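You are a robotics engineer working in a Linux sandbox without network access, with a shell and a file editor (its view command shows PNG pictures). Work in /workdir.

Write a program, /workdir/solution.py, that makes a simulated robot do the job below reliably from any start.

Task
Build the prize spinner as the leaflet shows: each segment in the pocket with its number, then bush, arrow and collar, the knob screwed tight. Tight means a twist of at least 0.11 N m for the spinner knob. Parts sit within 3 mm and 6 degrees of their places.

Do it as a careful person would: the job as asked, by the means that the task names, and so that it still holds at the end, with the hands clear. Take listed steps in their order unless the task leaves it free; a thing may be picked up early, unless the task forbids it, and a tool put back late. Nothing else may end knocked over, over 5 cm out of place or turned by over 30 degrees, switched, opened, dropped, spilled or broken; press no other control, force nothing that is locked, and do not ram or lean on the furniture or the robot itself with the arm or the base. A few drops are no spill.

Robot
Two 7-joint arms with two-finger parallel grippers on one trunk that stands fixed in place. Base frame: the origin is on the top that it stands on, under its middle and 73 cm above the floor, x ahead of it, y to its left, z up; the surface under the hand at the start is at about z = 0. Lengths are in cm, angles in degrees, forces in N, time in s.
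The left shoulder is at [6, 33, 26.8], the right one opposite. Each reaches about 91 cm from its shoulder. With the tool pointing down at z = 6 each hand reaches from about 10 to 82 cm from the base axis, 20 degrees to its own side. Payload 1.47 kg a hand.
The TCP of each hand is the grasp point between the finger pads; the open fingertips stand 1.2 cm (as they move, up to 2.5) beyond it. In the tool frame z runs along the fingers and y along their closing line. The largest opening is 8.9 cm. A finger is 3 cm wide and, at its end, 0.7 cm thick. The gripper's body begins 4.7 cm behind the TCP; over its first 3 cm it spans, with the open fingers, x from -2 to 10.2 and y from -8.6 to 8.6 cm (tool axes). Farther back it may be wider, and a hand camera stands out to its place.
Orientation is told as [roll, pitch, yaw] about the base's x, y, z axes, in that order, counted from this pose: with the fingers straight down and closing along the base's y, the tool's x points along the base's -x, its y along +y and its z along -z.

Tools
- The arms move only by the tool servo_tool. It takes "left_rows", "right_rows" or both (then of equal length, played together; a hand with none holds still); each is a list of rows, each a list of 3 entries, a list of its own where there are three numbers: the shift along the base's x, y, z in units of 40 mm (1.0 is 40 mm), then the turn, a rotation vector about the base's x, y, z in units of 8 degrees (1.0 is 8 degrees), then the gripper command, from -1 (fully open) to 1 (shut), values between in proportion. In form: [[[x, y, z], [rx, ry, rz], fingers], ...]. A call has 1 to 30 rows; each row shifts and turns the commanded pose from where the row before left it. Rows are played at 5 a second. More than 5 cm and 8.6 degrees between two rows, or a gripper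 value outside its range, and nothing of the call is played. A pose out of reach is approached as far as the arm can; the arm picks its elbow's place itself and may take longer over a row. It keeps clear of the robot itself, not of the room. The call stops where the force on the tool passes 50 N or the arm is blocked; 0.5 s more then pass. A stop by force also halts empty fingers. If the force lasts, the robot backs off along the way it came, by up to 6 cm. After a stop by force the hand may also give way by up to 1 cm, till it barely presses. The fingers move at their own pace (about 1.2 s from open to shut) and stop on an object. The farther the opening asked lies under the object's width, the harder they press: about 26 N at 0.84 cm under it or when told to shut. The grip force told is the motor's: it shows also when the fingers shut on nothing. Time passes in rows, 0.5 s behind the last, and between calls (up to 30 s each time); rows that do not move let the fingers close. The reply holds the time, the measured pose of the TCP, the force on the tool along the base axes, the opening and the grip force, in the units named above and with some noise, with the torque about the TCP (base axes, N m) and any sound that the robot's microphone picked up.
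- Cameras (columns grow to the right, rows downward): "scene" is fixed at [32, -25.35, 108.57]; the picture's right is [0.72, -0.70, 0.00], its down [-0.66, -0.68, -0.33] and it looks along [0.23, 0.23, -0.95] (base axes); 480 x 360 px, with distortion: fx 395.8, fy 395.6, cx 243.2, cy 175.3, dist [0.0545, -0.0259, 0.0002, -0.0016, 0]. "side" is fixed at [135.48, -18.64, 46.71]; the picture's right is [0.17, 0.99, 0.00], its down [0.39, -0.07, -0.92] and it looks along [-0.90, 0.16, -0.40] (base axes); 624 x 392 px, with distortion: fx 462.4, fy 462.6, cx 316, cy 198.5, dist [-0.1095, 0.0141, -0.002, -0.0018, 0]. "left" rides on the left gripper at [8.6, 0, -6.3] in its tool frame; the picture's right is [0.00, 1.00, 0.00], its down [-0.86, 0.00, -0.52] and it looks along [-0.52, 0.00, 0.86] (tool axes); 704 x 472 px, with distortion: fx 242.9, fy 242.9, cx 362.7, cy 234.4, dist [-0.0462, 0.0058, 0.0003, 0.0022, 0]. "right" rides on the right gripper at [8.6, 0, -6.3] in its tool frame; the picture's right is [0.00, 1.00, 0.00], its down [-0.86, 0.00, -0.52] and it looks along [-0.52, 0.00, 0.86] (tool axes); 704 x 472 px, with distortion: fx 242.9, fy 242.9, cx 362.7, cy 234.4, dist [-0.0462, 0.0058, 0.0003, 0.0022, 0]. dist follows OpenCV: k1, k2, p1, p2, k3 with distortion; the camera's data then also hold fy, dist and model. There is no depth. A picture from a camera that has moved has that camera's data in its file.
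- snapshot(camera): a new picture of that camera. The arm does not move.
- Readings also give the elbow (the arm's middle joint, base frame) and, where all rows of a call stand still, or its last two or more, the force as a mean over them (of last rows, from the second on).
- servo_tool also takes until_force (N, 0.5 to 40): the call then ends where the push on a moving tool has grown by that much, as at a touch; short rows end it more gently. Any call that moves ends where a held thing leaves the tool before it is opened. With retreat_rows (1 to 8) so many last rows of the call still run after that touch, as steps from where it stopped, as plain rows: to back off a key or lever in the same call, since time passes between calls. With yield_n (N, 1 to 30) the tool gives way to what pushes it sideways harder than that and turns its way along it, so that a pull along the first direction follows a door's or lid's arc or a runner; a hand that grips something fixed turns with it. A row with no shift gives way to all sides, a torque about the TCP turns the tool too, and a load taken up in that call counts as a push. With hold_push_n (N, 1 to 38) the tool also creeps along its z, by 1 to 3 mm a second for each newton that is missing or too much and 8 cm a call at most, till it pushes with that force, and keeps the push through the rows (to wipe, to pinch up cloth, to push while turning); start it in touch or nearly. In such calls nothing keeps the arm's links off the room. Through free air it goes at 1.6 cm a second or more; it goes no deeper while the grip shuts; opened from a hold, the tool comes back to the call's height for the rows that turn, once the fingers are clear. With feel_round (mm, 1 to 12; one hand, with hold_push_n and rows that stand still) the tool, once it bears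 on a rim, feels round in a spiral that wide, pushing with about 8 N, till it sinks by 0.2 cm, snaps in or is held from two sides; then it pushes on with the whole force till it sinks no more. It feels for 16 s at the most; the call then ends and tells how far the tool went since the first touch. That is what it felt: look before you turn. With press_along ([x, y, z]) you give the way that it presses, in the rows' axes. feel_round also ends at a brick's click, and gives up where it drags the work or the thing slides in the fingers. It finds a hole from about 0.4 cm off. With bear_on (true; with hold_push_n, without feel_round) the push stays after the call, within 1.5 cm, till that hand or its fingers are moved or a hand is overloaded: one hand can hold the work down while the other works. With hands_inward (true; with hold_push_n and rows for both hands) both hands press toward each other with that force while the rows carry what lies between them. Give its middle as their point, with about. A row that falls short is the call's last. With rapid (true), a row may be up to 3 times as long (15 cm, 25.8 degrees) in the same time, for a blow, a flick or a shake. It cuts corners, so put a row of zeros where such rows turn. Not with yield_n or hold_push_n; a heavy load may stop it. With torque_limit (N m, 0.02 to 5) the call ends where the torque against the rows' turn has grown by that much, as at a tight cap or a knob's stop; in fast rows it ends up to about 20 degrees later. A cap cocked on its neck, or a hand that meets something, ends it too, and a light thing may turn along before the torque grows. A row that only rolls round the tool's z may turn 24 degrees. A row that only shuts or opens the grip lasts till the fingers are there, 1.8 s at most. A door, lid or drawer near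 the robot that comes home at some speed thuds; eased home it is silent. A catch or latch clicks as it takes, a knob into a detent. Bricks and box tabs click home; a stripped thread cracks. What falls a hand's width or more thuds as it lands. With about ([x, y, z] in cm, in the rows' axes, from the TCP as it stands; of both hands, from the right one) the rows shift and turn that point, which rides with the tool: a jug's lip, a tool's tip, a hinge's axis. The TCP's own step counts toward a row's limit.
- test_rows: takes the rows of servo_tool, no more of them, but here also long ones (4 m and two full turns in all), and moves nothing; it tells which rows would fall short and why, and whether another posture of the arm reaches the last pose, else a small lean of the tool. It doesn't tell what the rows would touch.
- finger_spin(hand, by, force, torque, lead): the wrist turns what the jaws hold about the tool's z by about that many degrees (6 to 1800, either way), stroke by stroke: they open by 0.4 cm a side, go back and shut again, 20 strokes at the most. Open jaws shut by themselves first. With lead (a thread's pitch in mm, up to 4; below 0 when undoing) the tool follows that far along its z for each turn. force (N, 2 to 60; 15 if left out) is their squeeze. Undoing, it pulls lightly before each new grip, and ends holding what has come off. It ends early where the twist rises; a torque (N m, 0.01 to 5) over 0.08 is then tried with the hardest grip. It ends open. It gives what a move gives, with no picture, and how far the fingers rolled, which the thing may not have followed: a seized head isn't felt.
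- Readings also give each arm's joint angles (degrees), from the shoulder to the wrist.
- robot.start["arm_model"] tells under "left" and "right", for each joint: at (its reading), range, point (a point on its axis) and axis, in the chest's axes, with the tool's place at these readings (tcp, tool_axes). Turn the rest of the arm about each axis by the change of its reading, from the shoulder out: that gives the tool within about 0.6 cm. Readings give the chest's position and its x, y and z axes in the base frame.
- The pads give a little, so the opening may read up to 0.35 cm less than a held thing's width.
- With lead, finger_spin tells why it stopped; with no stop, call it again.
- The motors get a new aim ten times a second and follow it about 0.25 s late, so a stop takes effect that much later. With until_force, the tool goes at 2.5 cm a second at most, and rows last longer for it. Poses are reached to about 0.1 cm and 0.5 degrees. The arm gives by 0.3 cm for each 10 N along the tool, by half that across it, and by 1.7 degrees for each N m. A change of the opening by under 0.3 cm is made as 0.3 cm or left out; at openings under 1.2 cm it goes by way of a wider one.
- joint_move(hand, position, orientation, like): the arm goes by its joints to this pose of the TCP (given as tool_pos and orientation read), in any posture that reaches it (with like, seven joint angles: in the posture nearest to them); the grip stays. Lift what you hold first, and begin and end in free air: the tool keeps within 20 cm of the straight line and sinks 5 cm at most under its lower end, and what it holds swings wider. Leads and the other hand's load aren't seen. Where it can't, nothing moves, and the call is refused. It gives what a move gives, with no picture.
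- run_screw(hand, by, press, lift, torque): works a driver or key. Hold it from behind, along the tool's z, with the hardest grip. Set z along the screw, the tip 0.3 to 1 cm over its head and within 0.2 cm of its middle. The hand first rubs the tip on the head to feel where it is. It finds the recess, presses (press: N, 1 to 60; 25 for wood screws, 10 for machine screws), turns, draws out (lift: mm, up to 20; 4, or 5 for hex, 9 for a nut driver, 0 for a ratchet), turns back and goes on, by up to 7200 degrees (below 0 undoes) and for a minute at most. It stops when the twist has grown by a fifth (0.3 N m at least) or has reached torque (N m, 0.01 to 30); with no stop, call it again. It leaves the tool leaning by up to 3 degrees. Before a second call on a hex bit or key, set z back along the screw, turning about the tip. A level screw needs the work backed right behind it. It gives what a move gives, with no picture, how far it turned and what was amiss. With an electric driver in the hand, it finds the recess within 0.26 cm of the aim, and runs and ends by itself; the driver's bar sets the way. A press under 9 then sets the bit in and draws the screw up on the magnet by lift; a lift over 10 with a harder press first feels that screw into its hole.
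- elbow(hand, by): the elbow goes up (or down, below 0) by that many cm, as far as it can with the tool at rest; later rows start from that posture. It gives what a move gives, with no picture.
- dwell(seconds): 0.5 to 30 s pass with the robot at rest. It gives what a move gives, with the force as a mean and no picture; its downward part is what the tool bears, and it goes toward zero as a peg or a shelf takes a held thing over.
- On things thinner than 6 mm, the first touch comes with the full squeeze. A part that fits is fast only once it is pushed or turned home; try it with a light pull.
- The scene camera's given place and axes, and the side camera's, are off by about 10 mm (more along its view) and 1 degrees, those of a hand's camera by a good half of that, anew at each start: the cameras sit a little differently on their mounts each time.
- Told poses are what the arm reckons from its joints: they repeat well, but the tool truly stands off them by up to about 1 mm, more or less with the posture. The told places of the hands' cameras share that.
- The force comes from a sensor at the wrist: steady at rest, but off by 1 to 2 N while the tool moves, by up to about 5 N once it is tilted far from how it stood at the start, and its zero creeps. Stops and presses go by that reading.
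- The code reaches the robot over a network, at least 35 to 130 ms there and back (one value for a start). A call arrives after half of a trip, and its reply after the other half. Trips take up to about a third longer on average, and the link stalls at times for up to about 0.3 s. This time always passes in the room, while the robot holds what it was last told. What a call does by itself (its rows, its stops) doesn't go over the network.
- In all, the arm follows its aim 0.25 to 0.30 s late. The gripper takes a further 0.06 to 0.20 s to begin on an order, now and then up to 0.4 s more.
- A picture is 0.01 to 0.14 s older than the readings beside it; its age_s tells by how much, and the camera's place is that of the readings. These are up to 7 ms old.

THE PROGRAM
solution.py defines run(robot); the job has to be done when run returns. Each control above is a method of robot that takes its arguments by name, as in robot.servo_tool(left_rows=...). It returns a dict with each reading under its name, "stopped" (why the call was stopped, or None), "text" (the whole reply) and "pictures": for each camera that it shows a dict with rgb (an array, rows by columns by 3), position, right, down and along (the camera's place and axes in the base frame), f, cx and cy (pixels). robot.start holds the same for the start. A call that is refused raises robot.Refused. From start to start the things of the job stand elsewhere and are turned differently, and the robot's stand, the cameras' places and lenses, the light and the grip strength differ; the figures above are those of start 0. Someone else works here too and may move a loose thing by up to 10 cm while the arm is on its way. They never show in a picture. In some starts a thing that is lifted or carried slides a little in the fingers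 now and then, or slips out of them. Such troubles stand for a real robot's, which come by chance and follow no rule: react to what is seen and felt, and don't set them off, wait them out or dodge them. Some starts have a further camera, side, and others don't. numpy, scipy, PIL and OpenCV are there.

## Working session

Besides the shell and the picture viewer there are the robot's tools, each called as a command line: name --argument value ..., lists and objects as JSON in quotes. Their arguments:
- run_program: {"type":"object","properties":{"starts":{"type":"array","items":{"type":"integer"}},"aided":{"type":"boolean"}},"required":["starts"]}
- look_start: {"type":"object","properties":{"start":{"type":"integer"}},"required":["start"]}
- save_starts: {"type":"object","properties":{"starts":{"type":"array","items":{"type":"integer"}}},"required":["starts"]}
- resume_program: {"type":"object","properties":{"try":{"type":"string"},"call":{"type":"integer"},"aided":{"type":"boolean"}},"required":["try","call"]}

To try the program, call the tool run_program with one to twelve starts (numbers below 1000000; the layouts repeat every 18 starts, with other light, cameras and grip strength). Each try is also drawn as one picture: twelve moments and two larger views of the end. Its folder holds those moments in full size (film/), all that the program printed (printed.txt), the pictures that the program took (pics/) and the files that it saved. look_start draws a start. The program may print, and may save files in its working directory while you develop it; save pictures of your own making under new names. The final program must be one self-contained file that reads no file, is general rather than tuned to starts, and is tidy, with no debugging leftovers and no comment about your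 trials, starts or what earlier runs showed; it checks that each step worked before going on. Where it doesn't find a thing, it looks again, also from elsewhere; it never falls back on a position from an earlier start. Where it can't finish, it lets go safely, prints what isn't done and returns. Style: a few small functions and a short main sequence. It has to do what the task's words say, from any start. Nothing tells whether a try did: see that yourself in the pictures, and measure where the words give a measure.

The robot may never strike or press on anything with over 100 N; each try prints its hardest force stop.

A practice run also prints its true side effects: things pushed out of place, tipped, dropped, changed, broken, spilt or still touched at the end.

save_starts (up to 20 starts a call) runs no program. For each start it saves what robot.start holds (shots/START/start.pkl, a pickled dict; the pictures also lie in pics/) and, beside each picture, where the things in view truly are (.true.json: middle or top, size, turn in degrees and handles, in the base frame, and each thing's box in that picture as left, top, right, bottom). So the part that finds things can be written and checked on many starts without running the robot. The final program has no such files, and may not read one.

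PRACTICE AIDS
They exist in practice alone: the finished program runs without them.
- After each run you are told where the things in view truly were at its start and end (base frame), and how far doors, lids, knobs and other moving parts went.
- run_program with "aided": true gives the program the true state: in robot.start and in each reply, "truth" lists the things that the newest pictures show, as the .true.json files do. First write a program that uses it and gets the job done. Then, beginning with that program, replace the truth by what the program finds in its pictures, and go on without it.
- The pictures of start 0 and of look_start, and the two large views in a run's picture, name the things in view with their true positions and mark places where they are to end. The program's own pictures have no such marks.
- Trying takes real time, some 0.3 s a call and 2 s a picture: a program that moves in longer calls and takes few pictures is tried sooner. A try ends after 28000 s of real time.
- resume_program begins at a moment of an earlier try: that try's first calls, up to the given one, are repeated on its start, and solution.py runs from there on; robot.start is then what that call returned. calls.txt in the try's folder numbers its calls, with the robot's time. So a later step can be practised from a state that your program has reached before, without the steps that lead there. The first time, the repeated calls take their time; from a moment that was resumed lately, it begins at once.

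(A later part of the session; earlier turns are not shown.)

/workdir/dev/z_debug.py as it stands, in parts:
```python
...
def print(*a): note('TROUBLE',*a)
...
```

```bash
cd /workdir && sed -n 420,900p solution.py
```

```text
            step = -np.linalg.solve(weighted @ slope + np.diag(spread ** -2.0), weighted @ miss + state / spread ** 2)
        state = state + step
        support = np.mean(trust * np.exp(-0.5 * (miss + slope @ step) ** 2 / 0.8 ** 2))
        if lens is not None:
            for view in views:
                view.mount(lens @ nudge(state[6:]))
    return placed(state), support


def footprint(part, rest, cell):
    """Match filter for a part at rest seen from above: its outline against a band around it."""
    half = int((part.reach + 1.6) / cell)
    mask = np.zeros((2 * half + 1,) * 2, np.uint8)
    for piece in part.pieces:
        corners = (carry(rest, piece - part.middle)[:, :2] / cell + half) * 16
        cv2.fillConvexPoly(mask, cv2.convexHull(corners.astype(np.int32)), 1, shift=4)
    band = (np.abs(cv2.distanceTransform(1 - mask, cv2.DIST_L2, 5) * cell - 0.7) < 0.4).astype(np.uint8)
    if part.bore and lean(rest) < 1:
        cv2.circle(mask, (half, half), int(part.bore / cell), 0, -1)
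    return np.float32(mask / mask.sum() - band / band.sum())


def candidates(part, views, centre, span, height, allowed, count):
    """The likeliest spots for a part in a square about centre, each as poses in which it may rest there."""
    cell = 0.2
    xs, ys = (np.arange(-half, half, cell) + at for half, at in zip(span, centre))
    plane = lattice(xs, ys, [height]).reshape(len(ys), len(xs), 3)
    total, weight = np.zeros((2,) + plane.shape[:2], np.float32)
    for view in views:
        pixels = view.project(plane)
        share = (sample(view.hidden, pixels, 1) == 0) / ((plane - view.camera[:3, 3]) ** 2).sum(-1)
        total += share * sample(view.likeness(part.colour), pixels)
        weight += share
    picture = np.where(weight > 0, total / (weight + 1e-12), np.median(total[weight > 0] / weight[weight > 0]))
    matches = np.array([cv2.filter2D(picture, -1, footprint(part, rest, cell)) for rest in part.rests])
    best, spots = matches.max(0) * allowed(plane), []
    while len(spots) < count and best.max() > 8:
        row, column = np.unravel_index(best.argmax(), best.shape)
        order = np.argsort(-matches[:, row, column])[:2] if part.radius < 1 or part is ARROW else range(len(matches))
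        spots.append([shift(*plane[row, column]) @ part.rests[k] @ shift(*-part.middle) for k in order])
        best[np.linalg.norm(plane - plane[row, column], axis=-1) < 2.5] = 0
    return spots


def best_fit(thing, views, guesses, reaches=(12, 7, 4), freedom=ANYWHERE):
    fits = sorted((fit(thing, views, guess, reaches, freedom) for guess in guesses), key=lambda found: -found[1])
    return max((fit(thing, views, pose, (4, 3, 2, 2), freedom) for pose, _ in fits[:3]), key=lambda found: found[1])


def spot_base(view):
    """The base's pose and its support: the place from its white rim, the turn from its ribs and the tab at pocket 5."""
    plane = lattice(np.arange(10, 90, 0.25), np.arange(-35, 35, 0.25), [RIM_TOP]).reshape(280, 320, 3)
    picture = sample(view.likeness(white), view.project(plane)) * view.sees(plane)
    radius = np.hypot(*np.mgrid[-56:57, -56:57]) / 4
    ring, beside = np.abs(radius - 11.6) < 0.45, np.abs(np.abs(radius - 11.6) - 1.5) < 0.5
    match = cv2.filter2D(np.float32(picture), -1, ring / ring.sum() - beside / beside.sum())
    centre = shift(*plane[np.unravel_index(match.argmax(), match.shape)][:2], BOARD_TOP)
    pose, support = best_fit(BASE, [view], centre @ np.array(spun(9)[:5]), (8, 5, 3), np.array([3, 3, 1, 1, 1, 10]))
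    tab = lattice(np.linspace(-1.4, 1.4, 7), [-12.4, -12.7, -13, -13.3], [RIM_TOP - BOARD_TOP])
    ways = pose @ np.array(spun(45))
    shades = np.where(view.sees(carry(ways, tab)), sample(view.likeness(white), view.project(carry(ways, tab))), 255)
    return ways[shades.reshape(8, 4, 7).min(1).mean(1).argmin()], support


# ---------------------------------------------------------------- the hand and the room it needs

DOWN = turn(y=180)
CAMERA = shift(8.61, 0, -6.3) @ turn(y=-31.15) @ turn(z=90)
OPEN, REFUSED = 8.9, "refused"
POSTS = [cylinder(5.5, 60), cylinder(7, 35) + [6, 33, 0], cylinder(7, 35) + [6, -33, 0]]
HAND_BODY = np.vstack([lattice([-2.6, 0, 2.6], [-5, -2.5, 0, 2.5, 5], [-4.5]),
                       lattice([-3.7, 3.7], [-5.2, 0, 5.2], [-10, -15]),
                       lattice([-5.7], [-1.9, 0, 1.9], [-7.4, -9.4, -11.4]),
                       lattice([7.5, 10.3], [-1.6, 0, 1.6], [-5.6]),
                       lattice([11.3], [-1.6, 1.6], [-8.2])])


def fingertip(width):
    """How far the fingertips stand beyond the TCP at this opening."""
    return np.interp(width, [0, 1.3, 3, 4, 6, OPEN], [2.45, 2.53, 2.49, 2.4, 2.11, 1.21])


def finger_pieces(width):
    """Pad, back and knuckle of each finger as convex pieces in the tool frame."""
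    gap, tip = width / 2, fingertip(width)
    across = np.linspace(-1.5, 1.5, 7)
    one = [lattice(across, [gap, gap + 0.7], tip - np.linspace(0, 4.2, 7)),
           lattice(across, [gap + 0.7, gap + 1.3], tip - np.linspace(1.6, 4.6, 4)),
           np.vstack([lattice([-1.5, 1.5], [gap, gap + 2], [tip - 4]),
                      lattice([-1.5, 1.5], [0, 5.3 + 0.4 * width], [-5])])]
    return one + [piece * [1, -1, 1] for piece in one]


class Ground:
    """Height map of all that the hand has to stay above."""
    CELLS, CORNER, SIZE = 8, np.array([-20, -70]), (140, 140)

    def __init__(self):
        self.heights = np.zeros(np.multiply(self.SIZE, self.CELLS), np.float32)
        self.wide = None

    def add(self, points):
        """Raises the map to the top of a convex piece, sloping as its highest points do."""
        cells = np.round((points[:, :2] - self.CORNER) * self.CELLS).astype(np.int32)
        low = np.maximum(cells.min(0) - 2, 0)
        window = self.heights[low[1]:max(cells[:, 1].max() + 3, 0), low[0]:max(cells[:, 0].max() + 3, 0)]
        if window.size:
            patch = np.zeros_like(window)
            cv2.fillConvexPoly(patch, cv2.convexHull(cells - low.astype(np.int32)), float(points[:, 2].max()))
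            np.maximum(window, cv2.dilate(patch, np.ones((3, 3), np.uint8)), out=window)
        self.wide = None

    def under(self, points, wide=False):
        """Height of the map under each point; wide keeps 1.5 cm off to the sides, too."""
        if wide and self.wide is None:
            disc = cv2.getStructuringElement(cv2.MORPH_ELLIPSE, (3 * self.CELLS + 1,) * 2)
            self.wide = cv2.dilate(self.heights, disc)
        cells = np.clip(np.round((points[..., :2] - self.CORNER) * self.CELLS).astype(int), 0, len(self.heights) - 1)
        return (self.wide if wide else self.heights)[cells[..., 1], cells[..., 0]]

    def gap(self, points, wide=False):
        """Least height of each set of points over the map."""
        return (points[..., 2] - self.under(points, wide)).min(-1)


class Arm:
    """One arm: its readings, its kinematics and its moves."""

    def __init__(self, robot, side):
        self.robot, self.side, self.sign = robot, side, 1 if side == "left" else -1
        model, chest = robot.start["arm_model"][side], np.array(robot.start["chest position"])
        self.at, self.axes = np.array(model["at"]), np.array(model["axis"])
        self.points = np.array(model["point"]) + chest
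        self.tool = shift(*(model["tcp"] + chest))
        self.tool[:3, :3] = np.array(model["tool_axes"]).T
        self.lens, self.gains, self.bias = np.eye(4), np.ones(3), np.zeros(3)
        self.home = shift(28, 33 * self.sign, 40) @ turn(z=130 * self.sign) @ DOWN
        self.opening, self.part, self.hold, self.missed = OPEN, None, None, []
        self.read(robot.start)

    def read(self, reply):
        angles = Rotation.from_euler("xyz", reply[self.side + "_orientation"], degrees=True)
        self.pose = shift(*reply[self.side + "_tool_pos"] + self.bias) @ turn(*angles.as_rotvec(degrees=True)) @ DOWN
        self.joints = np.array(reply[self.side + "_joint angles"])
        self.width, self.twist = reply[self.side + "_width"], reply[self.side + "_torque"][2]
        return reply

    def order(self, control, **arguments):
        """Calls a control that moves the arm; gives the reason if it was stopped."""
        try:
            return self.read(getattr(self.robot, control)(**arguments))["stopped"]
        except self.robot.Refused:
            return REFUSED

    def forward(self, joints):
        """Tool poses, joint points and joint axes for a stack of postures."""
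        link = np.tile(np.eye(4), (len(joints), 1, 1))
        points, axes = [], []
        for point, axis, angles in zip(self.points, self.axes, (joints - self.at).T):
            points.append(link[:, :3, :3] @ point + link[:, :3, 3])
            axes.append(link[:, :3, :3] @ axis)
            step = np.tile(np.eye(4), (len(joints), 1, 1))
            step[:, :3, :3] = Rotation.from_rotvec(np.outer(angles, axis), degrees=True).as_matrix()
            step[:, :3, 3] = point - step[:, :3, :3] @ point
            link = link @ step
        return link @ self.tool, np.stack(points, 1), np.stack(axes, 1)

    def solve(self, poses):
        """Elbow-up postures for a stack of poses, and how far each stays from the joints' ends."""
        reach = poses[:, :3, 3] - 20 * poses[:, :3, 2] - self.points[0]
        joints = np.tile([0.0, 20, 0, 100, 0, 50, 0], (len(poses), 1))
        joints[:, 0] = np.degrees(np.arctan2(reach[:, 1], reach[:, 0])) * np.sign(self.axes[0, 2])
        now, _, axes = self.forward(joints)
        joints[:, 6] = (turn_between(now, poses) * axes[:, 6]).sum(1)
        free = [0, 1, 3, 4, 5, 6]
        for _ in range(16):
            now, points, axes = self.forward(joints)
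            miss = np.c_[poses[:, :3, 3] - now[:, :3, 3], 30 * np.radians(turn_between(now, poses))]
            slope = np.concatenate([np.cross(axes, now[:, None, :3, 3] - points), 30 * axes], 2)[:, free]
            step = np.degrees(np.linalg.solve(slope @ slope.transpose(0, 2, 1) + np.eye(6), slope @ miss[..., None]))
            joints[:, free] += step[..., 0] * np.minimum(1, 25 / (np.abs(step).max(1) + 1e-9))
        joints[:, 6] = wrapped(joints[:, 6])
        low, high = [-150, -100, -1, 34, -130, 8, -162], [150, 100, 1, 176, 130, 165, 162]
        slack = np.minimum(joints - low, high - joints)[:, free].min(1)
        return joints, np.where(np.linalg.norm(miss, axis=1) < 0.1, slack, -90)

    def unwinding(self, pose):
        """The turn about the vertical that leaves the wrist of a hand pointing down room for a clockwise stroke."""
        return turn(z=80 - self.sign * self.solve(pose[None])[0][0, 6])

    def room(self, poses, joints, ground):
        """How far the hand's body and the arm stay over the ground and off the robot's middle post."""
        points = self.forward(joints)[1]
        links = np.concatenate([np.linspace(points[:, 3], points[:, 4], 5, axis=1),
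                                carry(poses, lattice([0], [0], [-17, -24]))], 1)
        skin = (links[:, :, None] + np.vstack([cylinder(5, -3, sides=6), [[0, 0, -5.5]]])).reshape(len(poses), -1, 3)
        body = carry(poses, HAND_BODY)
        return np.minimum.reduce([ground.gap(np.concatenate([body, skin], 1), wide=True),
                                  np.linalg.norm(links[..., :2], axis=2).min(1) / 2 - 6.5,
                                  np.linalg.norm(body[..., :2], axis=2).min(1) / 2 - 3.5])

    def cost(self, poses, ground, width):
        """How awkward each pose is; infinite where it is out of reach or something is in the way."""
        fingers = ground.gap(carry(poses, np.vstack(finger_pieces(width))))
        fits = (fingers > 0.04) & (ground.gap(carry(poses, HAND_BODY), wide=True) > 0.4)
        cost = np.full(len(poses), np.inf)
        if fits.any():
            joints, slack = self.solve(poses[fits])
            room = self.room(poses[fits], joints, ground)
            strain = 20 / (np.maximum(slack, 0) + 4) + 3 / np.maximum(room, 0.1) + np.abs(joints[:, 6]) / 300
            cost[fits] = np.where((slack > 0) & (room > 0.4), strain, np.inf)
        across = np.maximum(-self.sign * poses[:, 1, 3] - 0.25 * poses[:, 0, 3] + 6, 0)
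        return cost + across / 5 + sum(5 * (distance(poses, missed) < 8) for missed in self.missed)

    def send(self, steps, **options):
        """Plays steps (shift, rotation vector); gives the reason if the call was stopped."""
        fingers = float(np.clip(1 - 2 * self.opening / OPEN, -1, 1))
        rows = [[(np.array(move) / 4).tolist(), (np.array(spin) / 8).tolist(), fingers] for move, spin in steps]
        for first in range(0, len(rows), 30):
            stopped = self.order("servo_tool", **{self.side + "_rows": rows[first:first + 30]}, **options)
            if stopped:
                break
        return stopped

    def step(self, move, spin=(0, 0, 0), stride=2.0, rest=0, **options):
        """Shifts and turns the hand evenly, then stands still for some rows."""
        count = int(max(np.linalg.norm(move) / stride, np.linalg.norm(spin) / 7)) + 1
        still = [(np.zeros(3), np.zeros(3))] * rest
        return self.send([(np.divide(move, count), np.divide(spin, count))] * count + still, **options)

    def go(self, goal, share=1.0, **options):
        """Goes straight to a pose nearby, or a share of the way."""
        return self.step(share * (goal[:3, 3] - self.pose[:3, 3]), share * turn_between(self.pose, goal), **options)

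    def clears(self, postures, ground, load):
        """Whether hand and load stay over the ground from posture to posture, by the joints as well as straight."""
        poses = np.vstack([way for leg in zip(postures, postures[1:]) for way in
                           (self.forward(np.linspace(*leg, 30))[0], between(*self.forward(np.array(leg))[0], 30))])
        low = np.vstack(finger_pieces(self.width) + list(load))
        return min(ground.gap(carry(poses, low), wide=True).min(),
                   ground.gap(carry(poses, HAND_BODY), wide=True).min()) > 0.8

    def detours(self, first, last, ground):
        """Ways between two postures that lead through a third one to either side."""
        way = self.forward(np.linspace(first, last, 7))[0]
        side = np.cross(way[-1, :3, 3] - way[0, :3, 3], [0, 0, 1])
        side /= np.linalg.norm(side) + 1e-9
        poses = np.vstack([shift(*aside * side) @ way[2:-1] for aside in (4, -4, 8, -8, 13, -13)])
        postures = self.solve(poses)[0][np.isfinite(self.cost(poses, ground, self.width))]
        return [[first, middle, last] for middle in postures]

    def route(self, goal, ground, load):
        """The lowest clear way to a pose, with a load maybe a detour: the poses over its ends and its postures."""
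        for height, climb in product(np.arange(min(self.pose[2, 3], goal[2, 3]), 46), (0, 4) if load else (0,)):
            up = shift(z=max(3 if load else 0, height - climb - self.pose[2, 3])) @ self.pose
            over = shift(z=max(0, height + climb - goal[2, 3])) @ goal
            now, first, last = self.solve(np.array([self.pose, up, over]))[0]
            first = self.joints + wrapped(first - now)
            for postures in [[first, last]] + (self.detours(first, last, ground) if load else []):
                if self.clears(postures, ground, load):
                    return up, over, postures
        return up, over, [first, last]

    def swing(self, first, last, splits=2):
        """Goes from one posture to another by the joints, in halves where the whole way is refused."""
        goal = self.forward(last[None])[0][0]
        angles = Rotation.from_matrix((goal @ inverse(DOWN))[:3, :3]).as_euler("xyz", degrees=True)
        stopped = self.order("joint_move", hand=self.side, position=goal[:3, 3].tolist(), orientation=angles.tolist(),
                             like=last.tolist())
        if stopped == REFUSED and splits:
            middle = (first + last) / 2
            return self.swing(first, middle, splits - 1) or self.swing(middle, last, splits - 1)
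        return stopped

    def travel(self, goal, ground, load=()):
        """Goes to a pose clear of the ground; load: held pieces in the tool frame."""
        up, over, postures = self.route(goal, ground, load)
        stopped = apart(self.pose, up) > 0.1 and self.go(up)
        if len(postures) > 2 or apart(up, over) > 12 or np.abs(postures[-1] - postures[0]).max() > 25:
            for posture in postures[1:]:
                stopped = stopped or self.swing(self.joints, posture)
        if not stopped and distance(self.pose, over) > 1 and apart(over, goal) > 0.1:
            stopped = self.go(over)
        if stopped or self.go(goal, rest=2) or apart(self.pose, goal) > 0.6:
            self.missed += [] if self.part else [goal]
            raise Trouble(f"the {self.side} hand did not get to its place")

    def look(self):
        """Takes a picture; from then on the hand's place is counted as its camera tells it."""
        view = View(self.robot.snapshot(camera=self.side)["pictures"][self.side], self.lens, self.gains, self.width)
        self.bias, self.pose = self.bias + view.tool[:3, 3] - self.pose[:3, 3], view.tool
        return view

    def grip(self, opening):
        self.opening = opening
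        self.send([(np.zeros(3), np.zeros(3))])

# ---------------------------------------------------------------- finding things

SURE = 0.5


class Bench:
    """The two arms and what is known of the things on the table."""

    def __init__(self, robot):
        self.arms = [Arm(robot, "right"), Arm(robot, "left")]
        self.active = self.arms[0]
        self.base = self.board = None
        self.places, self.overview = {}, []

    def ground(self, without=None):
        ground = Ground()
        things = {BOARD: self.board, BASE: self.base, **self.places}
        for piece in POSTS + [carry(pose, piece) for thing, pose in things.items()
                              if pose is not None and thing is not without for piece in thing.solids]:
            ground.add(piece)
        return ground

    def move_base(self, pose):
        """Notes where the base, which stands loose, is now; what is on it has gone along."""
        pose = shift(*pose[:2, 3], BOARD_TOP) @ turn(z=heading(pose))
        for part, place in self.places.items():
            if apart(place, seat(self.base, part)) < 0.4:
                self.places[part] = pose @ inverse(self.base) @ place
        self.base = pose

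    def park(self, arm):
        if apart(arm.pose, arm.home) > 1:
            arm.travel(arm.home, self.ground())

    def bring(self, arm, pose):
        """Takes an empty hand to a pose, with the other one out of the way."""
        if arm is not self.active:
            self.park(self.active)
            self.active = arm
        arm.travel(pose, self.ground())

    def views_from(self, arm, poses):
        if arm.opening < OPEN:
            arm.grip(OPEN)
        views = []
        for pose in poses:
            self.bring(arm, pose)
            views.append(arm.look())
        return views

    def views_of(self, target, away, offsets):
        """Pictures of a point from the handiest direction, one for each offset of the hand."""
        turns = [(tilt, turn(z=yaw) @ turn(y=tilt) @ DOWN) for tilt in (0, 15, 30) for yaw in range(0, 360, 15)]
        aim = CAMERA[:3, 3] + CAMERA[:3, :3] @ [0, -0.24, 0.97] * away
        poses = np.array([[shift(*target) @ way @ shift(*offset - aim) for offset in offsets] for _, way in turns])
        ground, choices = self.ground(), []
        for arm in self.arms:
            costs = arm.cost(poses.reshape(-1, 4, 4), ground, OPEN).reshape(len(poses), -1).max(1)
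            costs += [tilt / 15 for tilt, _ in turns] + distance(poses[:, 0], arm.pose) / 80
            choices.append((costs.min(), arm, poses[costs.argmin()]))
        cost, arm, chosen = min(choices, key=lambda choice: choice[0])
        if np.isinf(cost):
            raise Unreachable("no hand can look there")
        return self.views_from(arm, chosen)


def find_base(bench):
    arm = bench.arms[0]
    for x, y in (48, -3), (40, -10), (56, -10), (48, 6):
        view, = bench.views_from(arm, [shift(x, y, 33) @ turn(z=90) @ turn(y=15) @ DOWN])
        pose, support = spot_base(view)
        if support > 0.6:
            return bench.move_base(pose)
    raise Trouble("the base is not to be seen")


def measure_base(bench, views):
    """The base's pose as these views show it; it stands loose on the board."""
    pose, support = fit(BASE, views, bench.base, (14, 8, 5, 3, 2, 2), np.array([1, 1, 0.3, 0.3, 0.3, 2]))
    if support < 0.52:
        raise Trouble("the base is not where it was")
    bench.move_base(pose)
    return pose


def calibrate(bench, arm):
    """Learns from views round the base how the hand's camera really sits, and its colour cast from the grey board."""
    poses = np.array([bench.base @ shift(x=aside) @ turn(z=yaw) @ shift(3, 0, 12) @ turn(y=10) @ DOWN
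                      for yaw, aside in ((90, 6), (180, 0), (270, -6), (0, 0), (90, -6))])
    poses = poses[np.isfinite(arm.cost(poses, bench.ground(), OPEN))]
    views = bench.views_from(arm, poses[np.argsort(arm.solve(poses)[0][:, 6])])
    base, support = fit(BASE, views, bench.base, (24, 16, 12, 8, 6, 4, 3, 2, 2), LEVEL, arm.lens)
    if support < 0.5:
        raise Trouble(f"the {arm.side} camera does not show the base clearly")
    bench.base, arm.lens = base, inverse(views[0].told) @ views[0].camera
    ring = carry(base, cylinder(14.2, 0, sides=90))
    cast = np.median(np.vstack([sample(view.rgb, view.project(ring))[view.sees(ring)] for view in views]), 0)
    arm.gains = arm.gains * cast.mean() / cast


def survey(bench, away=30):
    """Takes new pictures of the whole board and its surroundings."""
    targets = carry(bench.board, np.array([[24, 8, 0], [-24, 9, 0], [-24, -10, 0], [24, -10, 0]]))
    bench.overview = [bench.views_of(target, away, np.zeros((1, 3)))[0] for target in targets]
    bench.board = fit(BOARD, bench.overview, bench.board, (12, 8, 4, 2), LEVEL)[0]


def spots(bench, part, views, centre, span, count, raised=False):
    """Where a part may lie: on free board or table or, if raised, on top of other things in front of the leaflet."""
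    ground = bench.ground(without=part)

    def allowed(plane):
        heights, local = ground.under(plane), carry(inverse(bench.board), plane)
        if raised:
            return (heights > BOARD_TOP + 0.1) & (heights < 10) & (local[..., 1] < 17)
        return (heights < BOARD_TOP + 0.1) & ~(BOARD.on_label(local) & (part is COLLAR))

    height = 1.4 if not raised else SEATS[ARROW] if part is ARROW else 3.6
    return candidates(part, views, centre[:2], span, height, allowed, count)


def sightings(bench, part, count, raised=False):
    """The likeliest poses of a part in the last pictures of the whole table."""
    return [spot[0] for spot in spots(bench, part, bench.overview, bench.board[:3, 3], (46, 28), count, raised)]


def take_stock(bench):
    """Notes where each part seems to lie, so that the hands keep clear of it."""
    for part in PARTS:
        found = [fit(part, bench.overview, guess, (4, 3, 2), np.array([1, 1, 0.3, 2, 2, 20]))
                 for guess in sightings(bench, part, 1 if part in SEGMENTS else 4)]
        if found:
            bench.places[part] = max(found, key=lambda entry: entry[1])[0]


def outward(board, poses):
    """How squarely the z of each pose points to the nearest edge of the board."""
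    local = inverse(board) @ poses
    normal = (local[..., :2, 3] / [34, 16]) ** 3
    return (normal * local[..., :2, 2]).sum(-1) / (np.linalg.norm(normal, axis=-1) + 1e-9)


def top_up(bench, part, pose):
    """Bush and collar look alike from both ends: the top is the higher one or, if they have toppled, the outer."""
    if part.bore and part in ROUND and pose[2, 2] + 0.5 * outward(bench.board, pose) < 0:
        return pose @ shift(z=part.held[1]) @ turn(x=180)
    return pose


def levelled(part, views, pose):
    """The pose of a part that stands flat on the board or the table, refined with that knowledge."""
    for floor in BOARD_TOP, 0:
        if lean(pose) < (12 if part in ROUND else 3.5) and abs(pose[2, 3] - floor) < 0.25:
            return fit(part, views, shift(*pose[:2, 3], floor) @ turn(z=heading(pose)), (3, 2, 2), LEVEL)[0]
    return pose


def on_spindle(bench, pose):
    return np.linalg.norm(pose[:2, 3] - bench.base[:2, 3]) < 0.6


def merit(bench, part, pose, support):
    """A fit's support, less where the part would sink in or hover, or where white paint may mimic the collar."""
    points = carry(pose, np.vstack(part.pieces))
    floors = BOARD_TOP * (np.abs(carry(inverse(bench.board), points)[:, :2]) < [33.7, 15.7]).all(1)
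    if part not in ROUND:
        return support + min((points[:, 2] - floors).min() + 0.4, 0)
    mimicry = 0.14 * (part is COLLAR)
    if on_spindle(bench, pose):
        return (support - mimicry) * (pose[2, 3] > SEATS[part] - 0.35)
    radii = np.linalg.norm(points[:, :2] - bench.base[:2, 3], axis=1)
    gap = (points[:, 2] - np.where(radii < 12, RIM_TOP, floors)).min()
    return support - max(abs(gap) - 0.2, 0) / 2 - mimicry * (2 if radii.min() < 12.4 else 1)


def recognise(bench, part, views, guess):
    """The part's pose in close views, and its merit: at the guess, else near it, farther off or on top of something."""
    def best(fits):
        return max(((pose, merit(bench, part, pose, support)) for pose, support in fits), key=lambda entry: entry[1])

    found = best([fit(part, views, guess, (3, 3, 2, 2)), best_fit(part, views, [guess])])
    for span, count, raised, enough in (3, 1, False, 0.75), (16, 3, False, 0.6), (12, 3, True, 0.6):
        if found[1] < enough:
            others = spots(bench, part, views, part.centre(guess), (span + part.reach,) * 2, count, raised)
```

```bash
cd /workdir && sed -n 900,1330p solution.py
```

```text
            others = spots(bench, part, views, part.centre(guess), (span + part.reach,) * 2, count, raised)
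            found = max([found] + [best([best_fit(part, views, spot)]) for spot in others], key=lambda entry: entry[1])
    return levelled(part, views, top_up(bench, part, found[0])), found[1]


def mask_stack(bench, views, part, pose):
    """Masks out so much of the spindle, and of what is on it, as stands higher than the part."""
    for view in views:
        if on_spindle(bench, pose) and part is not KNOB:
            view.hide(bench.base, [cylinder(0.35, pose[2, 3] + part.held[1] - BOARD_TOP, SPINDLE_TOP - BOARD_TOP)])
        for other, place in bench.places.items():
            if other is not part and on_spindle(bench, place) and place[2, 3] > pose[2, 3]:
                view.hide(place, other.solids)


def inspect(bench, part, guess):
    """Looks closely at a guess and follows the part if it lies near by; notes its pose and gives the views."""
    offsets = np.array([[0, 4.5, 0], [4.5, 0, -1], [0, -4.5, 0]])[::2 if part in SEGMENTS else 1]
    for _ in range(3):
        views = bench.views_of(part.centre(guess), 15, offsets)
        mask_stack(bench, views, part, guess)
        pose, worth = recognise(bench, part, views, guess)
        near = np.linalg.norm(part.centre(pose) - part.centre(guess)) < 4
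        if worth < (SURE if near else SURE - 0.15):
            break
        if near:
            bench.places[part] = pose
            bench.board = fit(BOARD, views, bench.board, (6, 3, 2), np.array([0.2, 0.2, 0.002, 0.01, 0.01, 0.1]))[0]
            return views
        guess = pose
    return None


def guesses(bench, part):
    """Where to look for a part: where it was last, in its seat, then wherever new pictures of the table suggest."""
    if part in bench.places:
        yield bench.places[part]
        del bench.places[part]
    yield seat(bench.base, part)
    for height in 30, 22:
        survey(bench, height)
        for raised in False, True:
            yield from sightings(bench, part, 3, raised)


def locate(bench, part):
    for guess in guesses(bench, part):
        with suppress(Unreachable):
            if views := inspect(bench, part, guess):
                return views
    raise Trouble(f"the {part.name} is not to be seen")


# ---------------------------------------------------------------- choosing a grasp

def pinches(part, tilt):
    """Hand poses in the part's frame at one tilt, closing along y, and how poor a grip each gives."""
    low, high = part.held
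    tip = fingertip(2 * part.radius)
    offsets = lattice(np.arange(-1.2, 1.3, 0.3), [0], np.arange(-0.2, 1.0, 0.1))
    hands = shift(z=(low + high) / 2) @ turn(y=tilt) @ DOWN @ np.array([shift(x, 0, z - tip) for x, _, z in offsets])
    touched = carry(inverse(hands), lattice([0], [0], np.linspace(low, high, 17)))
    share = ((np.abs(touched[..., 0]) < 1.4) & (touched[..., 2] < tip - 0.1)).mean(1)
    depth = share * (high - low)
    faults = 2 * (1 - share) + 6 * (depth < 0.55) + 0.5 * np.abs(offsets[:, 0]) + max(tilt / 12, -tilt / 6)
    too_low = carry(leaning(part, tilt) @ hands, part.fingertips)[..., 2].min(1) < low + 0.15
    return hands, np.where((depth < 0.38) | too_low, np.inf, faults)


def leaning(part, tilt):
    """How a part held at this tilt is left on the board: upright, leaning so that it rights itself, or on its side."""
    angle = tilt - np.clip(tilt, -20, 50) if part in ROUND else 0
    pose = turn(y=-angle if abs(angle) <= (40 if part is COLLAR else 30) else -90 * np.sign(angle))
    return shift(z=-carry(pose, np.vstack(part.pieces))[:, 2].min()) @ pose


def grasps(part, pose, ground, tilts):
    """The firmest free grasp for each direction: hand poses in the part's frame, their leanings and their faults."""
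    found = []
    for tilt in tilts:
        (hands, faults), left = pinches(part, tilt), leaning(part, tilt)
        for way in spun(180 if part is ARROW else 18):
            tries = pose @ way @ hands
            if lean(tries[0] @ DOWN) < 65:
                free = np.where(ground.gap(carry(tries, part.fingertips)) > 0.12, faults, np.inf)
                found.append((way @ hands[free.argmin()], left @ inverse(way), free.min() + lean(left) / 6))
    return found


def plan(bench, part, goals, tilts):
    """The arm, grasp and goal with which a part is best taken from where it lies to one of the goals."""
    pose, ground, opening = bench.places[part], bench.ground(without=part), part.opening
    found, best = grasps(part, pose, ground, tilts), (np.inf, None)
    if not found or not len(goals):
        return None
    hands, leanings, faults = (np.array(column) for column in zip(*found))
    for arm in bench.arms:
        costs = faults + distance(pose @ hands, arm.pose) / 80 + np.maximum(
            arm.cost(pose @ hands, ground, opening), arm.cost(pose @ hands @ shift(z=-4), ground, opening))
        order, goal = (index.ravel() for index in np.meshgrid(np.argsort(costs)[:max(12, 400 // len(goals))],
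                                                              range(len(goals))))
        left = goals[goal] @ leanings[order] if part in ROUND else goals[goal]
        starts, ends = pose @ hands[order], left @ hands[order]
        totals = costs[order] + arm.cost(shift(z=0.1) @ ends, ground, opening) + distance(starts, ends) / 80
        totals[(lean(left) > 60) & (outward(bench.board, left) < 0.7)] = np.inf
        if totals.min() < best[0]:
            best = totals.min(), (arm, hands[order[totals.argmin()]], left[totals.argmin()])
    return best[1]


def free_spots(bench, part, count=4):
    """Upright poses on free stretches of the board, well inside its edge."""
    points = carry(bench.board, lattice(np.arange(-27, 28, 2), np.arange(-11, 12, 2), [0]))
    poses = np.array([shift(*point) for point in points])[:, None] @ np.array(spun(30))
    grid = lattice(np.arange(-13, 13, 0.7), np.arange(-13, 13, 0.7), [0])
    around = grid[np.linalg.norm((grid[:, None] - np.vstack(part.pieces))[..., :2], axis=2).min(1) < 2.3]
    free = (np.abs(bench.ground(without=part).under(carry(poses, around)) - BOARD_TOP) < 0.05).all(-1)
    bother, chosen = np.linalg.norm(points - bench.places[part][:3, 3], axis=1) + 1.5 * np.abs(points[:, 0] - 45), []
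    for index in np.argsort(bother - 4 * free.sum(1)):
        if free[index].any() and (np.linalg.norm(points[chosen] - points[index], axis=1) > 7).all():
            chosen.append(index)
    return poses[chosen[:count]][free[chosen[:count]]]


# ---------------------------------------------------------------- handling

SNUG, TIGHT, PITCH_MM = 0.07, 0.155, 1.0
IN_HAND = np.array([0.1, 0.1, 0.1, 1, 1, 2])
SLIDES = [shift(x, 0, z + 1.7) @ turn(y=tilt) @ shift(z=-1.7) for x in (-0.3, 0, 0.3) for z in (0, 0.3, 0.6)
          for tilt in (-6, 0, 6)]


def firm(part):
    return np.array([1, 1, 1, 0.1, 0.1, 1]) if part in ROUND else 1


def holds(arm):
    return arm.part is not None and arm.width > 0.4


def pick(bench, arm, part, grasp):
    """Grips a part where it lies and notes how it sits in the hand."""
    arm.grip(part.opening)
    pose = bench.places[part]
    bench.bring(arm, pose @ grasp @ shift(z=-4))
    pose, support = fit(part, [arm.look()], pose, (10, 6, 4, 3, 2), np.array([0.5, 0.5, 0.02, 0.3, 0.3, 3]))
    if support < 0.45:
        raise Trouble(f"the {part.name} is no longer where it was")
    bench.places[part] = pose
    arm.go(pose @ grasp @ shift(z=-2.2))
    if arm.go(pose @ grasp, stride=0.4, until_force=4):
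        if apart(arm.pose, pose @ grasp) > 0.35:
            arm.missed.append(pose @ grasp)
            raise Trouble(f"the fingers met something on their way to the {part.name}")
        arm.step([0, 0, 0.12])
    arm.grip(0)
    if abs(arm.width - 2 * part.radius + 0.1) > 0.35:
        raise Trouble(f"the fingers missed the {part.name}")
    view = arm.look()
    pose, support = fit(part, [view], pose, (8, 5, 3, 2, 2), np.array([0.3, 0.3, 0.03, 1, 1, 6]) * firm(part))
    arm.part, arm.hold = part, inverse(view.tool) @ pose


def bear(bench, arm, pose):
    """Carries the held part to a pose."""
    part, load = arm.part, [carry(arm.hold, piece) for piece in arm.part.solids]
    try:
        arm.travel(pose @ inverse(arm.hold), bench.ground(without=part), load)
    finally:
        bench.places[part] = arm.pose @ arm.hold
        if not holds(arm):
            raise Trouble(f"the {part.name} slipped out of the fingers")


def sight(arm, view):
    """The held part's pose: where it was in the fingers, unless it plainly has slid."""
    part, freedom = arm.part, IN_HAND * firm(arm.part)
    pose, support = fit(part, [view], view.tool @ arm.hold, (3, 2, 2), freedom * [1, 1, 0.3, 1, 1, 1])
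    twists, doubt = ([0], 0.2) if part in ROUND else ([-5, 0, 5], 0.05)
    if support < 0.9 - doubt:
        others = [view.tool @ slide @ arm.hold @ turn(z=twist) for slide in SLIDES for twist in twists]
        slid = best_fit(part, [view], others, (7, 4), freedom)
        pose, support = slid if slid[1] > support + doubt else (pose, support)
    if support < 0.35:
        raise Trouble(f"the {part.name} is not to be seen over its place")
    arm.hold = inverse(view.tool) @ pose
    return pose


def align(bench, arm, height):
    """Brings the held part over its seat by what the hand's camera shows of both; gives the hand's pose at the seat."""
    part = arm.part
    for _ in range(5):
        view = arm.look()
        pose = sight(arm, view)
        view.hide(pose, part.solids)
        target = seat(measure_base(bench, [view]), part)
        if part in ROUND:
            target = target @ turn(z=heading(inverse(target) @ pose))
        end = target @ inverse(arm.hold)
        if np.linalg.norm(target[:2, 3] - pose[:2, 3]) < 0.06 and np.abs(turn_between(pose, target)).max() < 0.8:
            break
        arm.go(shift(z=height) @ end, share=0.7, rest=2)
    return end


def lower(arm, end, force):
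    """Lowers the hand straight until it touches, at last slowly; gives how far above its expected end it stopped."""
    for stride, beyond in (0.2, 0), (0.06, 0.25):
        arm.step([0, 0, min(end[2, 3] - arm.pose[2, 3] - beyond, 0)], stride=stride, until_force=force)
    return arm.pose[2, 3] - end[2, 3]


def release(bench, arm):
    """Opens a little and draws the hand back."""
    if holds(arm):
        bench.places[arm.part] = arm.pose @ arm.hold
    if arm.opening == 0:
        arm.grip(arm.width + 1.4)
    arm.part = None
    arm.step(-2.5 * arm.pose[:3, 2] + [0, 0, 1.5], rest=2)


def set_down(bench, arm, goal):
    bear(bench, arm, shift(z=2) @ goal)
    lower(arm, goal @ inverse(arm.hold), 3)
    release(bench, arm)


def let_go(bench):
    """Leaves both hands empty; what one still holds is put down on the board or, failing that, right below."""
    for arm in bench.arms:
        if holds(arm):
            goals, ground = free_spots(bench, arm.part), bench.ground(without=arm.part)
            ends = goals @ inverse(arm.hold)
            costs = arm.cost(shift(z=0.1) @ ends, ground, arm.width) + distance(ends, arm.pose) / 80
            with suppress(Trouble):
                if np.isfinite(costs).any():
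                    set_down(bench, arm, goals[costs.argmin()])
        if holds(arm):
            arm.step([0, 0, -arm.pose[2, 3]], stride=0.3, until_force=4)
        if arm.opening == 0:
            release(bench, arm)


def put_in(bench, arm, goal):
    """Lowers the held part into its pocket, down the spindle or, the knob, onto the thread."""
    part = arm.part
    height = 1.1 if part in SEGMENTS else SPINDLE_TOP + 0.5 - goal[2, 3]
    entered, force = (0.27, 5) if part in SEGMENTS else (0.85, 4) if part is KNOB else (height - 1.2, 8)
    if part is KNOB:
        goal = goal @ arm.unwinding(goal @ inverse(arm.hold))
    bear(bench, arm, shift(z=height + 0.8) @ goal)
    for _ in range(3):
        end = align(bench, arm, height)
        gap = lower(arm, end, force)
        if part.bore and 0.4 < gap < entered:
            arm.step([0, 0, 0], rest=2, hold_push_n=5, feel_round=2, press_along=[0, 0, -1])
        if gap < entered:
            return
        arm.go(shift(z=height) @ end, rest=2)
    raise Trouble(f"the {part.name} does not go into its place")


def in_place(base, part, views, pose):
    """Whether a part that was fitted freely is in its seat; a segment counts as level if it fits nearly as well so."""
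    target = seat(base, part)
    if part in SEGMENTS:
        level, support = fit(part, views, target, (6, 4, 3, 2, 2), LEVEL)
        pose = level if support > fit(part, views, pose, (2,))[1] - 0.24 else pose
    turned = 0 if part in ROUND else np.linalg.norm(turn_between(target, pose))
    x, y, z = part.centre(pose) - part.centre(target)
    return np.linalg.norm([x, y, max(z, z / 2)]) < 0.25 and turned < 4


def seated(bench, part):
    """Locates the part and says whether it is in its place."""
    views = locate(bench, part)
    pose = bench.places[part]
    return apart(pose, seat(bench.base, part)) < 1 and in_place(measure_base(bench, views), part, views, pose)


def doubtful(bench, parts):
    """Those of the parts that a look at the whole spinner does not show in their places."""
    views = bench.views_of(bench.base[:3, 3], 23, np.array([[0, 6, 0], [0, -6, 0]]))
    base, found = measure_base(bench, views), []
    for part in reversed(parts):
        mask_stack(bench, views, part, seat(base, part))
        pose, support = fit(part, views, seat(base, part), (6, 4, 3, 2, 2))
        if support < SURE or not in_place(base, part, views, pose):
            found.insert(0, part)
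    return found


def way_for(bench, part):
    """A plan straight to the part's seat or, where there is none, to a spot where a hand can take it well."""
    if part not in ROUND:
        way = plan(bench, part, seat(bench.base, part)[None], range(-20, 41, 10))
    else:
        way = lean(bench.places[part]) < 1 and plan(bench, part, seat(bench.base, part) @ np.array(spun(18)), [0])
    if way:
        return True, way
    way = plan(bench, part, free_spots(bench, part), range(-170, 181, 10) if part in ROUND else range(-40, 61, 10))
    if not way:
        raise Trouble(f"no hand can get at the {part.name}")
    return False, way


def take_to_seat(bench, part):
    """Fetches a part and fits it, or first only sets it down in a handier place."""
    direct, (arm, grasp, goal) = way_for(bench, part)
    pick(bench, arm, part, grasp)
    if not direct:
        return set_down(bench, arm, goal)
    put_in(bench, arm, goal)
    if part is KNOB:
        screw(arm, 360)
    release(bench, arm)
    if part is not KNOB:
        bench.places[part] = goal


def screw(arm, angle):
    """Spins the knob down by an angle at most; says whether its twist began to rise."""
    stopped = arm.order("finger_spin", hand=arm.side, by=angle, force=15, torque=SNUG, lead=PITCH_MM)
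    arm.part, arm.opening = None, arm.width
    return "twist" in (stopped or "")


def nip_up(arm):
    """Turns the knob on in small steps, pressing lightly so that the base stays; says whether it felt tight."""
    arm.step([0, 0, 0], rest=3)
    slack = arm.twist
    arm.grip(0)
    arm.step([0, 0, -0.25], rest=2)
    for _ in range(14):
        arm.step([0, 0, 0], [0, 0, -2], rest=2)
        if arm.twist - slack > TIGHT:
            return True
    return False


def tighten(bench):
    """Takes the knob on the spindle squarely from above and screws it down; says whether it ended tight."""
    arm, knob = bench.active, bench.places[KNOB]
    hand = shift(*bench.base[:2, 3], knob[2, 3] + 0.3 + fingertip(2 * KNOB.radius)) @ turn(z=heading(knob)) @ DOWN
    hand = hand @ inverse(arm.unwinding(hand))
    arm.grip(KNOB.opening)
    bench.bring(arm, shift(z=2.5) @ hand)
    hand[:2, 3] = carry(measure_base(bench, [arm.look()]), np.array([[0, 0, SPINDLE_TOP - BOARD_TOP]]))[0, :2]
    arm.go(shift(z=2.5) @ hand, share=0.7, rest=2)
    if arm.go(hand, stride=0.4, until_force=4, rest=2):
        raise Trouble("the fingers met something on their way to the knob")
    tight = screw(arm, 1080) and nip_up(arm)
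    release(bench, arm)
    return tight


def aim_arrow(bench):
    """Swings the arrow on the spindle round to its place, with its shaft loosely between the fingers."""
    arm, arrow = bench.active, bench.places[ARROW]
    angle = heading(inverse(arrow) @ bench.base)
    hands = arrow @ shift(5.4, 0, fingertip(1.3) - 0.3) @ np.array(spun(180)) @ DOWN
    hand = hands[np.abs(arm.solve(hands)[0][:, 6]).argmin()]
    arm.grip(3)
    bench.bring(arm, shift(z=2) @ hand)
    if arm.go(hand, stride=0.4, until_force=4):
        raise Trouble("the fingers met something on their way to the arrow")
    arm.grip(1.3)
    for pose in between(arrow, arrow @ turn(z=angle), int(abs(angle) / 10) + 2)[1:]:
        arm.go(pose @ inverse(arrow) @ hand, stride=0.3, rest=2)
    arm.grip(3)
    release(bench, arm)


def install(bench, part):
    """Works on a part until it is seen in its place and, the knob, has been felt tight."""
    tight, upset = part is not KNOB, False
    for _ in range(12):
        try:
            if upset:
                let_go(bench)
                find_base(bench)
                upset = False
            if seated(bench, part) and tight:
                return
            pose = bench.places[part]
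            height = abs(pose[2, 3] - seat(bench.base, part)[2, 3]) if on_spindle(bench, pose) else np.inf
            if part is KNOB and height < 0.8:
                tight = tighten(bench)
            elif part is ARROW and height < 0.2:
                aim_arrow(bench)
            else:
                take_to_seat(bench, part)
        except Trouble as trouble:
            print(f"{trouble}; trying again")
            upset = True
    raise Trouble(f"the {part.name} is not in its place")


# ---------------------------------------------------------------- the job

def get_ready(bench):
    for arm in bench.arms:
        bench.park(arm)
    find_base(bench)
    bench.board = bench.base @ shift(y=-1)
    for arm in bench.arms:
        calibrate(bench, arm)
    survey(bench)
    take_stock(bench)


def run(robot):
    bench, to_do = Bench(robot), list(PARTS)
    checks = {SEGMENTS[-1]: SEGMENTS, KNOB: SEGMENTS + [ARROW]}
    try:
        get_ready(bench)
        while to_do:
            install(bench, to_do[0])
            part = to_do.pop(0)
            if part in checks:
                to_do[:0] = doubtful(bench, checks.pop(part))
    except Trouble as trouble:
        print(f"Giving up, as {trouble}. Not done: {', '.join(part.name for part in to_do)}.")
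    with suppress(Trouble):
        let_go(bench)
    for arm in bench.arms:
        with suppress(Trouble):
            bench.park(arm)
```

View /workdir/runs/030_start203/film.png

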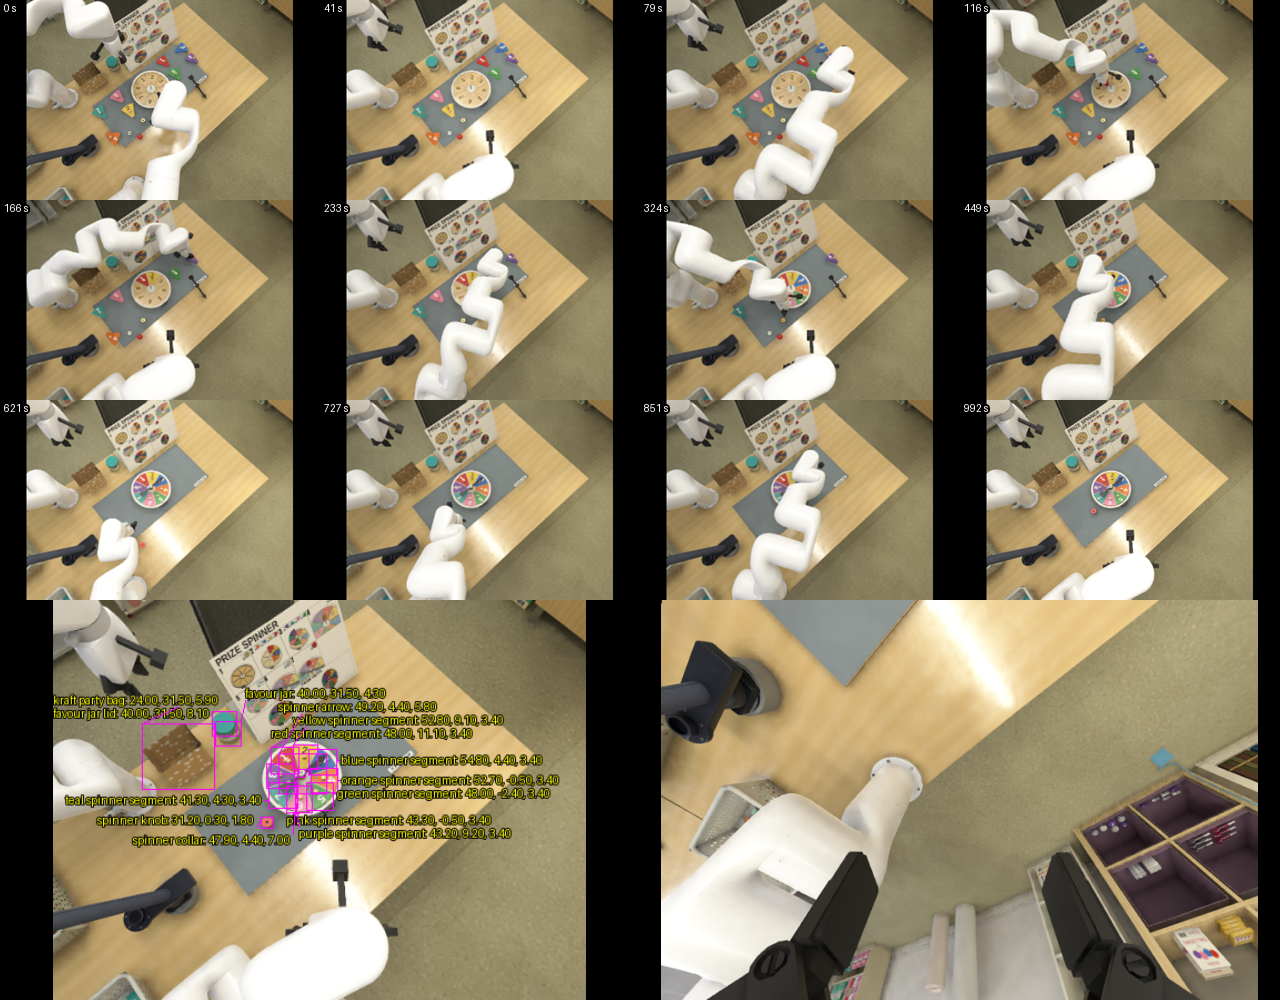

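```bash
cd /workdir && ls runs/030_start203/pics | tail -150 | tr '\n' ' '; grep -c snapshot runs/030_start203/calls.txt; sed -n 425,470p runs/030_start203/calls.txt | tr '\n' ';'
```

```text
507_right.json 507_right.png 509_right.json 509_right.png 512_right.json 512_right.png 514_right.json 514_right.png 516_right.json 516_right.png 519_right.json 519_right.png 523_right.json 523_right.png 534_right.json 534_right.png 536_right.json 536_right.png 538_right.json 538_right.png 542_right.json 542_right.png 546_right.json 546_right.png 555_right.json 555_right.png 558_right.json 558_right.png 560_right.json 560_right.png 563_right.json 563_right.png 567_right.json 567_right.png 576_right.json 576_right.png 578_right.json 578_right.png 580_right.json 580_right.png 583_right.json 583_right.png 587_right.json 587_right.png 597_right.json 597_right.png 599_right.json 599_right.png 601_right.json 601_right.png 604_right.json 604_right.png 608_right.json 608_right.png 617_right.json 617_right.png 619_right.json 619_right.png 622_right.json 622_right.png 625_right.json 625_right.png 629_right.json 629_right.png 638_right.json 638_right.png 640_right.json 640_right.png 642_right.json 642_right.png 645_right.json 645_right.png 649_right.json 649_right.png 654_right.json 654_right.png 659_right.json 659_right.png 661_right.json 661_right.png 663_right.json 663_right.png 665_right.json 665_right.png 669_right.json 669_right.png 683_right.json 683_right.png 686_right.json 686_right.png 688_right.json 688_right.png 690_right.json 690_right.png 695_right.json 695_right.png 699_right.json 699_right.png 709_right.json 709_right.png 711_right.json 711_right.png 713_right.json 713_right.png 716_right.json 716_right.png 720_right.json 720_right.png 730_right.json 730_right.png 732_right.json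 732_right.png 734_right.json 734_right.png 737_right.json 737_right.png 741_right.json 741_right.png 746_right.json 746_right.png 748_right.json 748_right.png 752_right.json 752_right.png 754_right.json 754_right.png 756_right.json 756_right.png 760_right.json 760_right.png 762_right.json 762_right.png 764_right.json 764_right.png 766_right.json 766_right.png 768_right.json 768_right.png 784_right.json 784_right.png 790_left.json 790_left.png 792_left.json 792_left.png 794_left.json 794_left.png 797_left.json 797_left.png 801_left.json 801_left.png 199
425 577.1 s servo_tool;426 579.1 s servo_tool;427 580.9 s servo_tool;428 581.0 s snapshot;429 582.9 s servo_tool;430 582.9 s snapshot;431 584.8 s servo_tool;432 584.9 s snapshot;433 589.1 s joint_move;434 590.3 s servo_tool;435 590.4 s snapshot;436 592.3 s servo_tool;437 592.3 s snapshot;438 594.2 s servo_tool;439 594.2 s snapshot;440 596.9 s servo_tool;441 603.6 s joint_move;442 604.9 s servo_tool;443 604.9 s snapshot;444 605.8 s servo_tool;445 607.6 s servo_tool;446 608.8 s servo_tool;447 608.8 s snapshot;448 610.2 s servo_tool;449 611.4 s servo_tool;450 612.8 s servo_tool;451 614.6 s servo_tool;452 617.1 s joint_move;453 618.4 s servo_tool;454 618.4 s snapshot;455 621.3 s joint_move;456 622.5 s servo_tool;457 622.6 s snapshot;458 624.5 s servo_tool;459 624.5 s snapshot;460 626.4 s servo_tool;461 626.5 s snapshot;462 633.4 s joint_move;463 634.6 s servo_tool;464 634.6 s snapshot;465 636.5 s servo_tool;466 636.6 s snapshot;467 638.5 s servo_tool;468 638.5 s snapshot;469 641.4 s servo_tool;470 643.3 s servo_tool;
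```

```bash
cd /workdir && cat > dev/sheet.py <<'E'
import sys,glob,cv2,numpy as np
d=sys.argv[1]; lo,hi=int(sys.argv[2]),int(sys.argv[3]); step=int(sys.argv[4]) if len(sys.argv)>4 else 1
fs=[f for f in sorted(glob.glob(d+'/pics/*.png')) if lo<=int(f.split('/')[-1].split('_')[0])<=hi][::step]
ims=[]
for f in fs:
    im=cv2.imread(f)[90:400,200:530]
    im=cv2.resize(im,(264,248),interpolation=cv2.INTER_AREA)
    cv2.putText(im,f.split('/')[-1][:-4],(3,14),0,0.5,(0,255,255),1)
    ims.append(im)
n=6
while len(ims)%n: ims.append(np.zeros_like(ims[0]))
cv2.imwrite('v/a.png',np.vstack([np.hstack(ims[i:i+n]) for i in range(0,len(ims),n)]))
print(len(fs))
E
python3 dev/sheet.py runs/030_start203 470 546
```

```text
22
```

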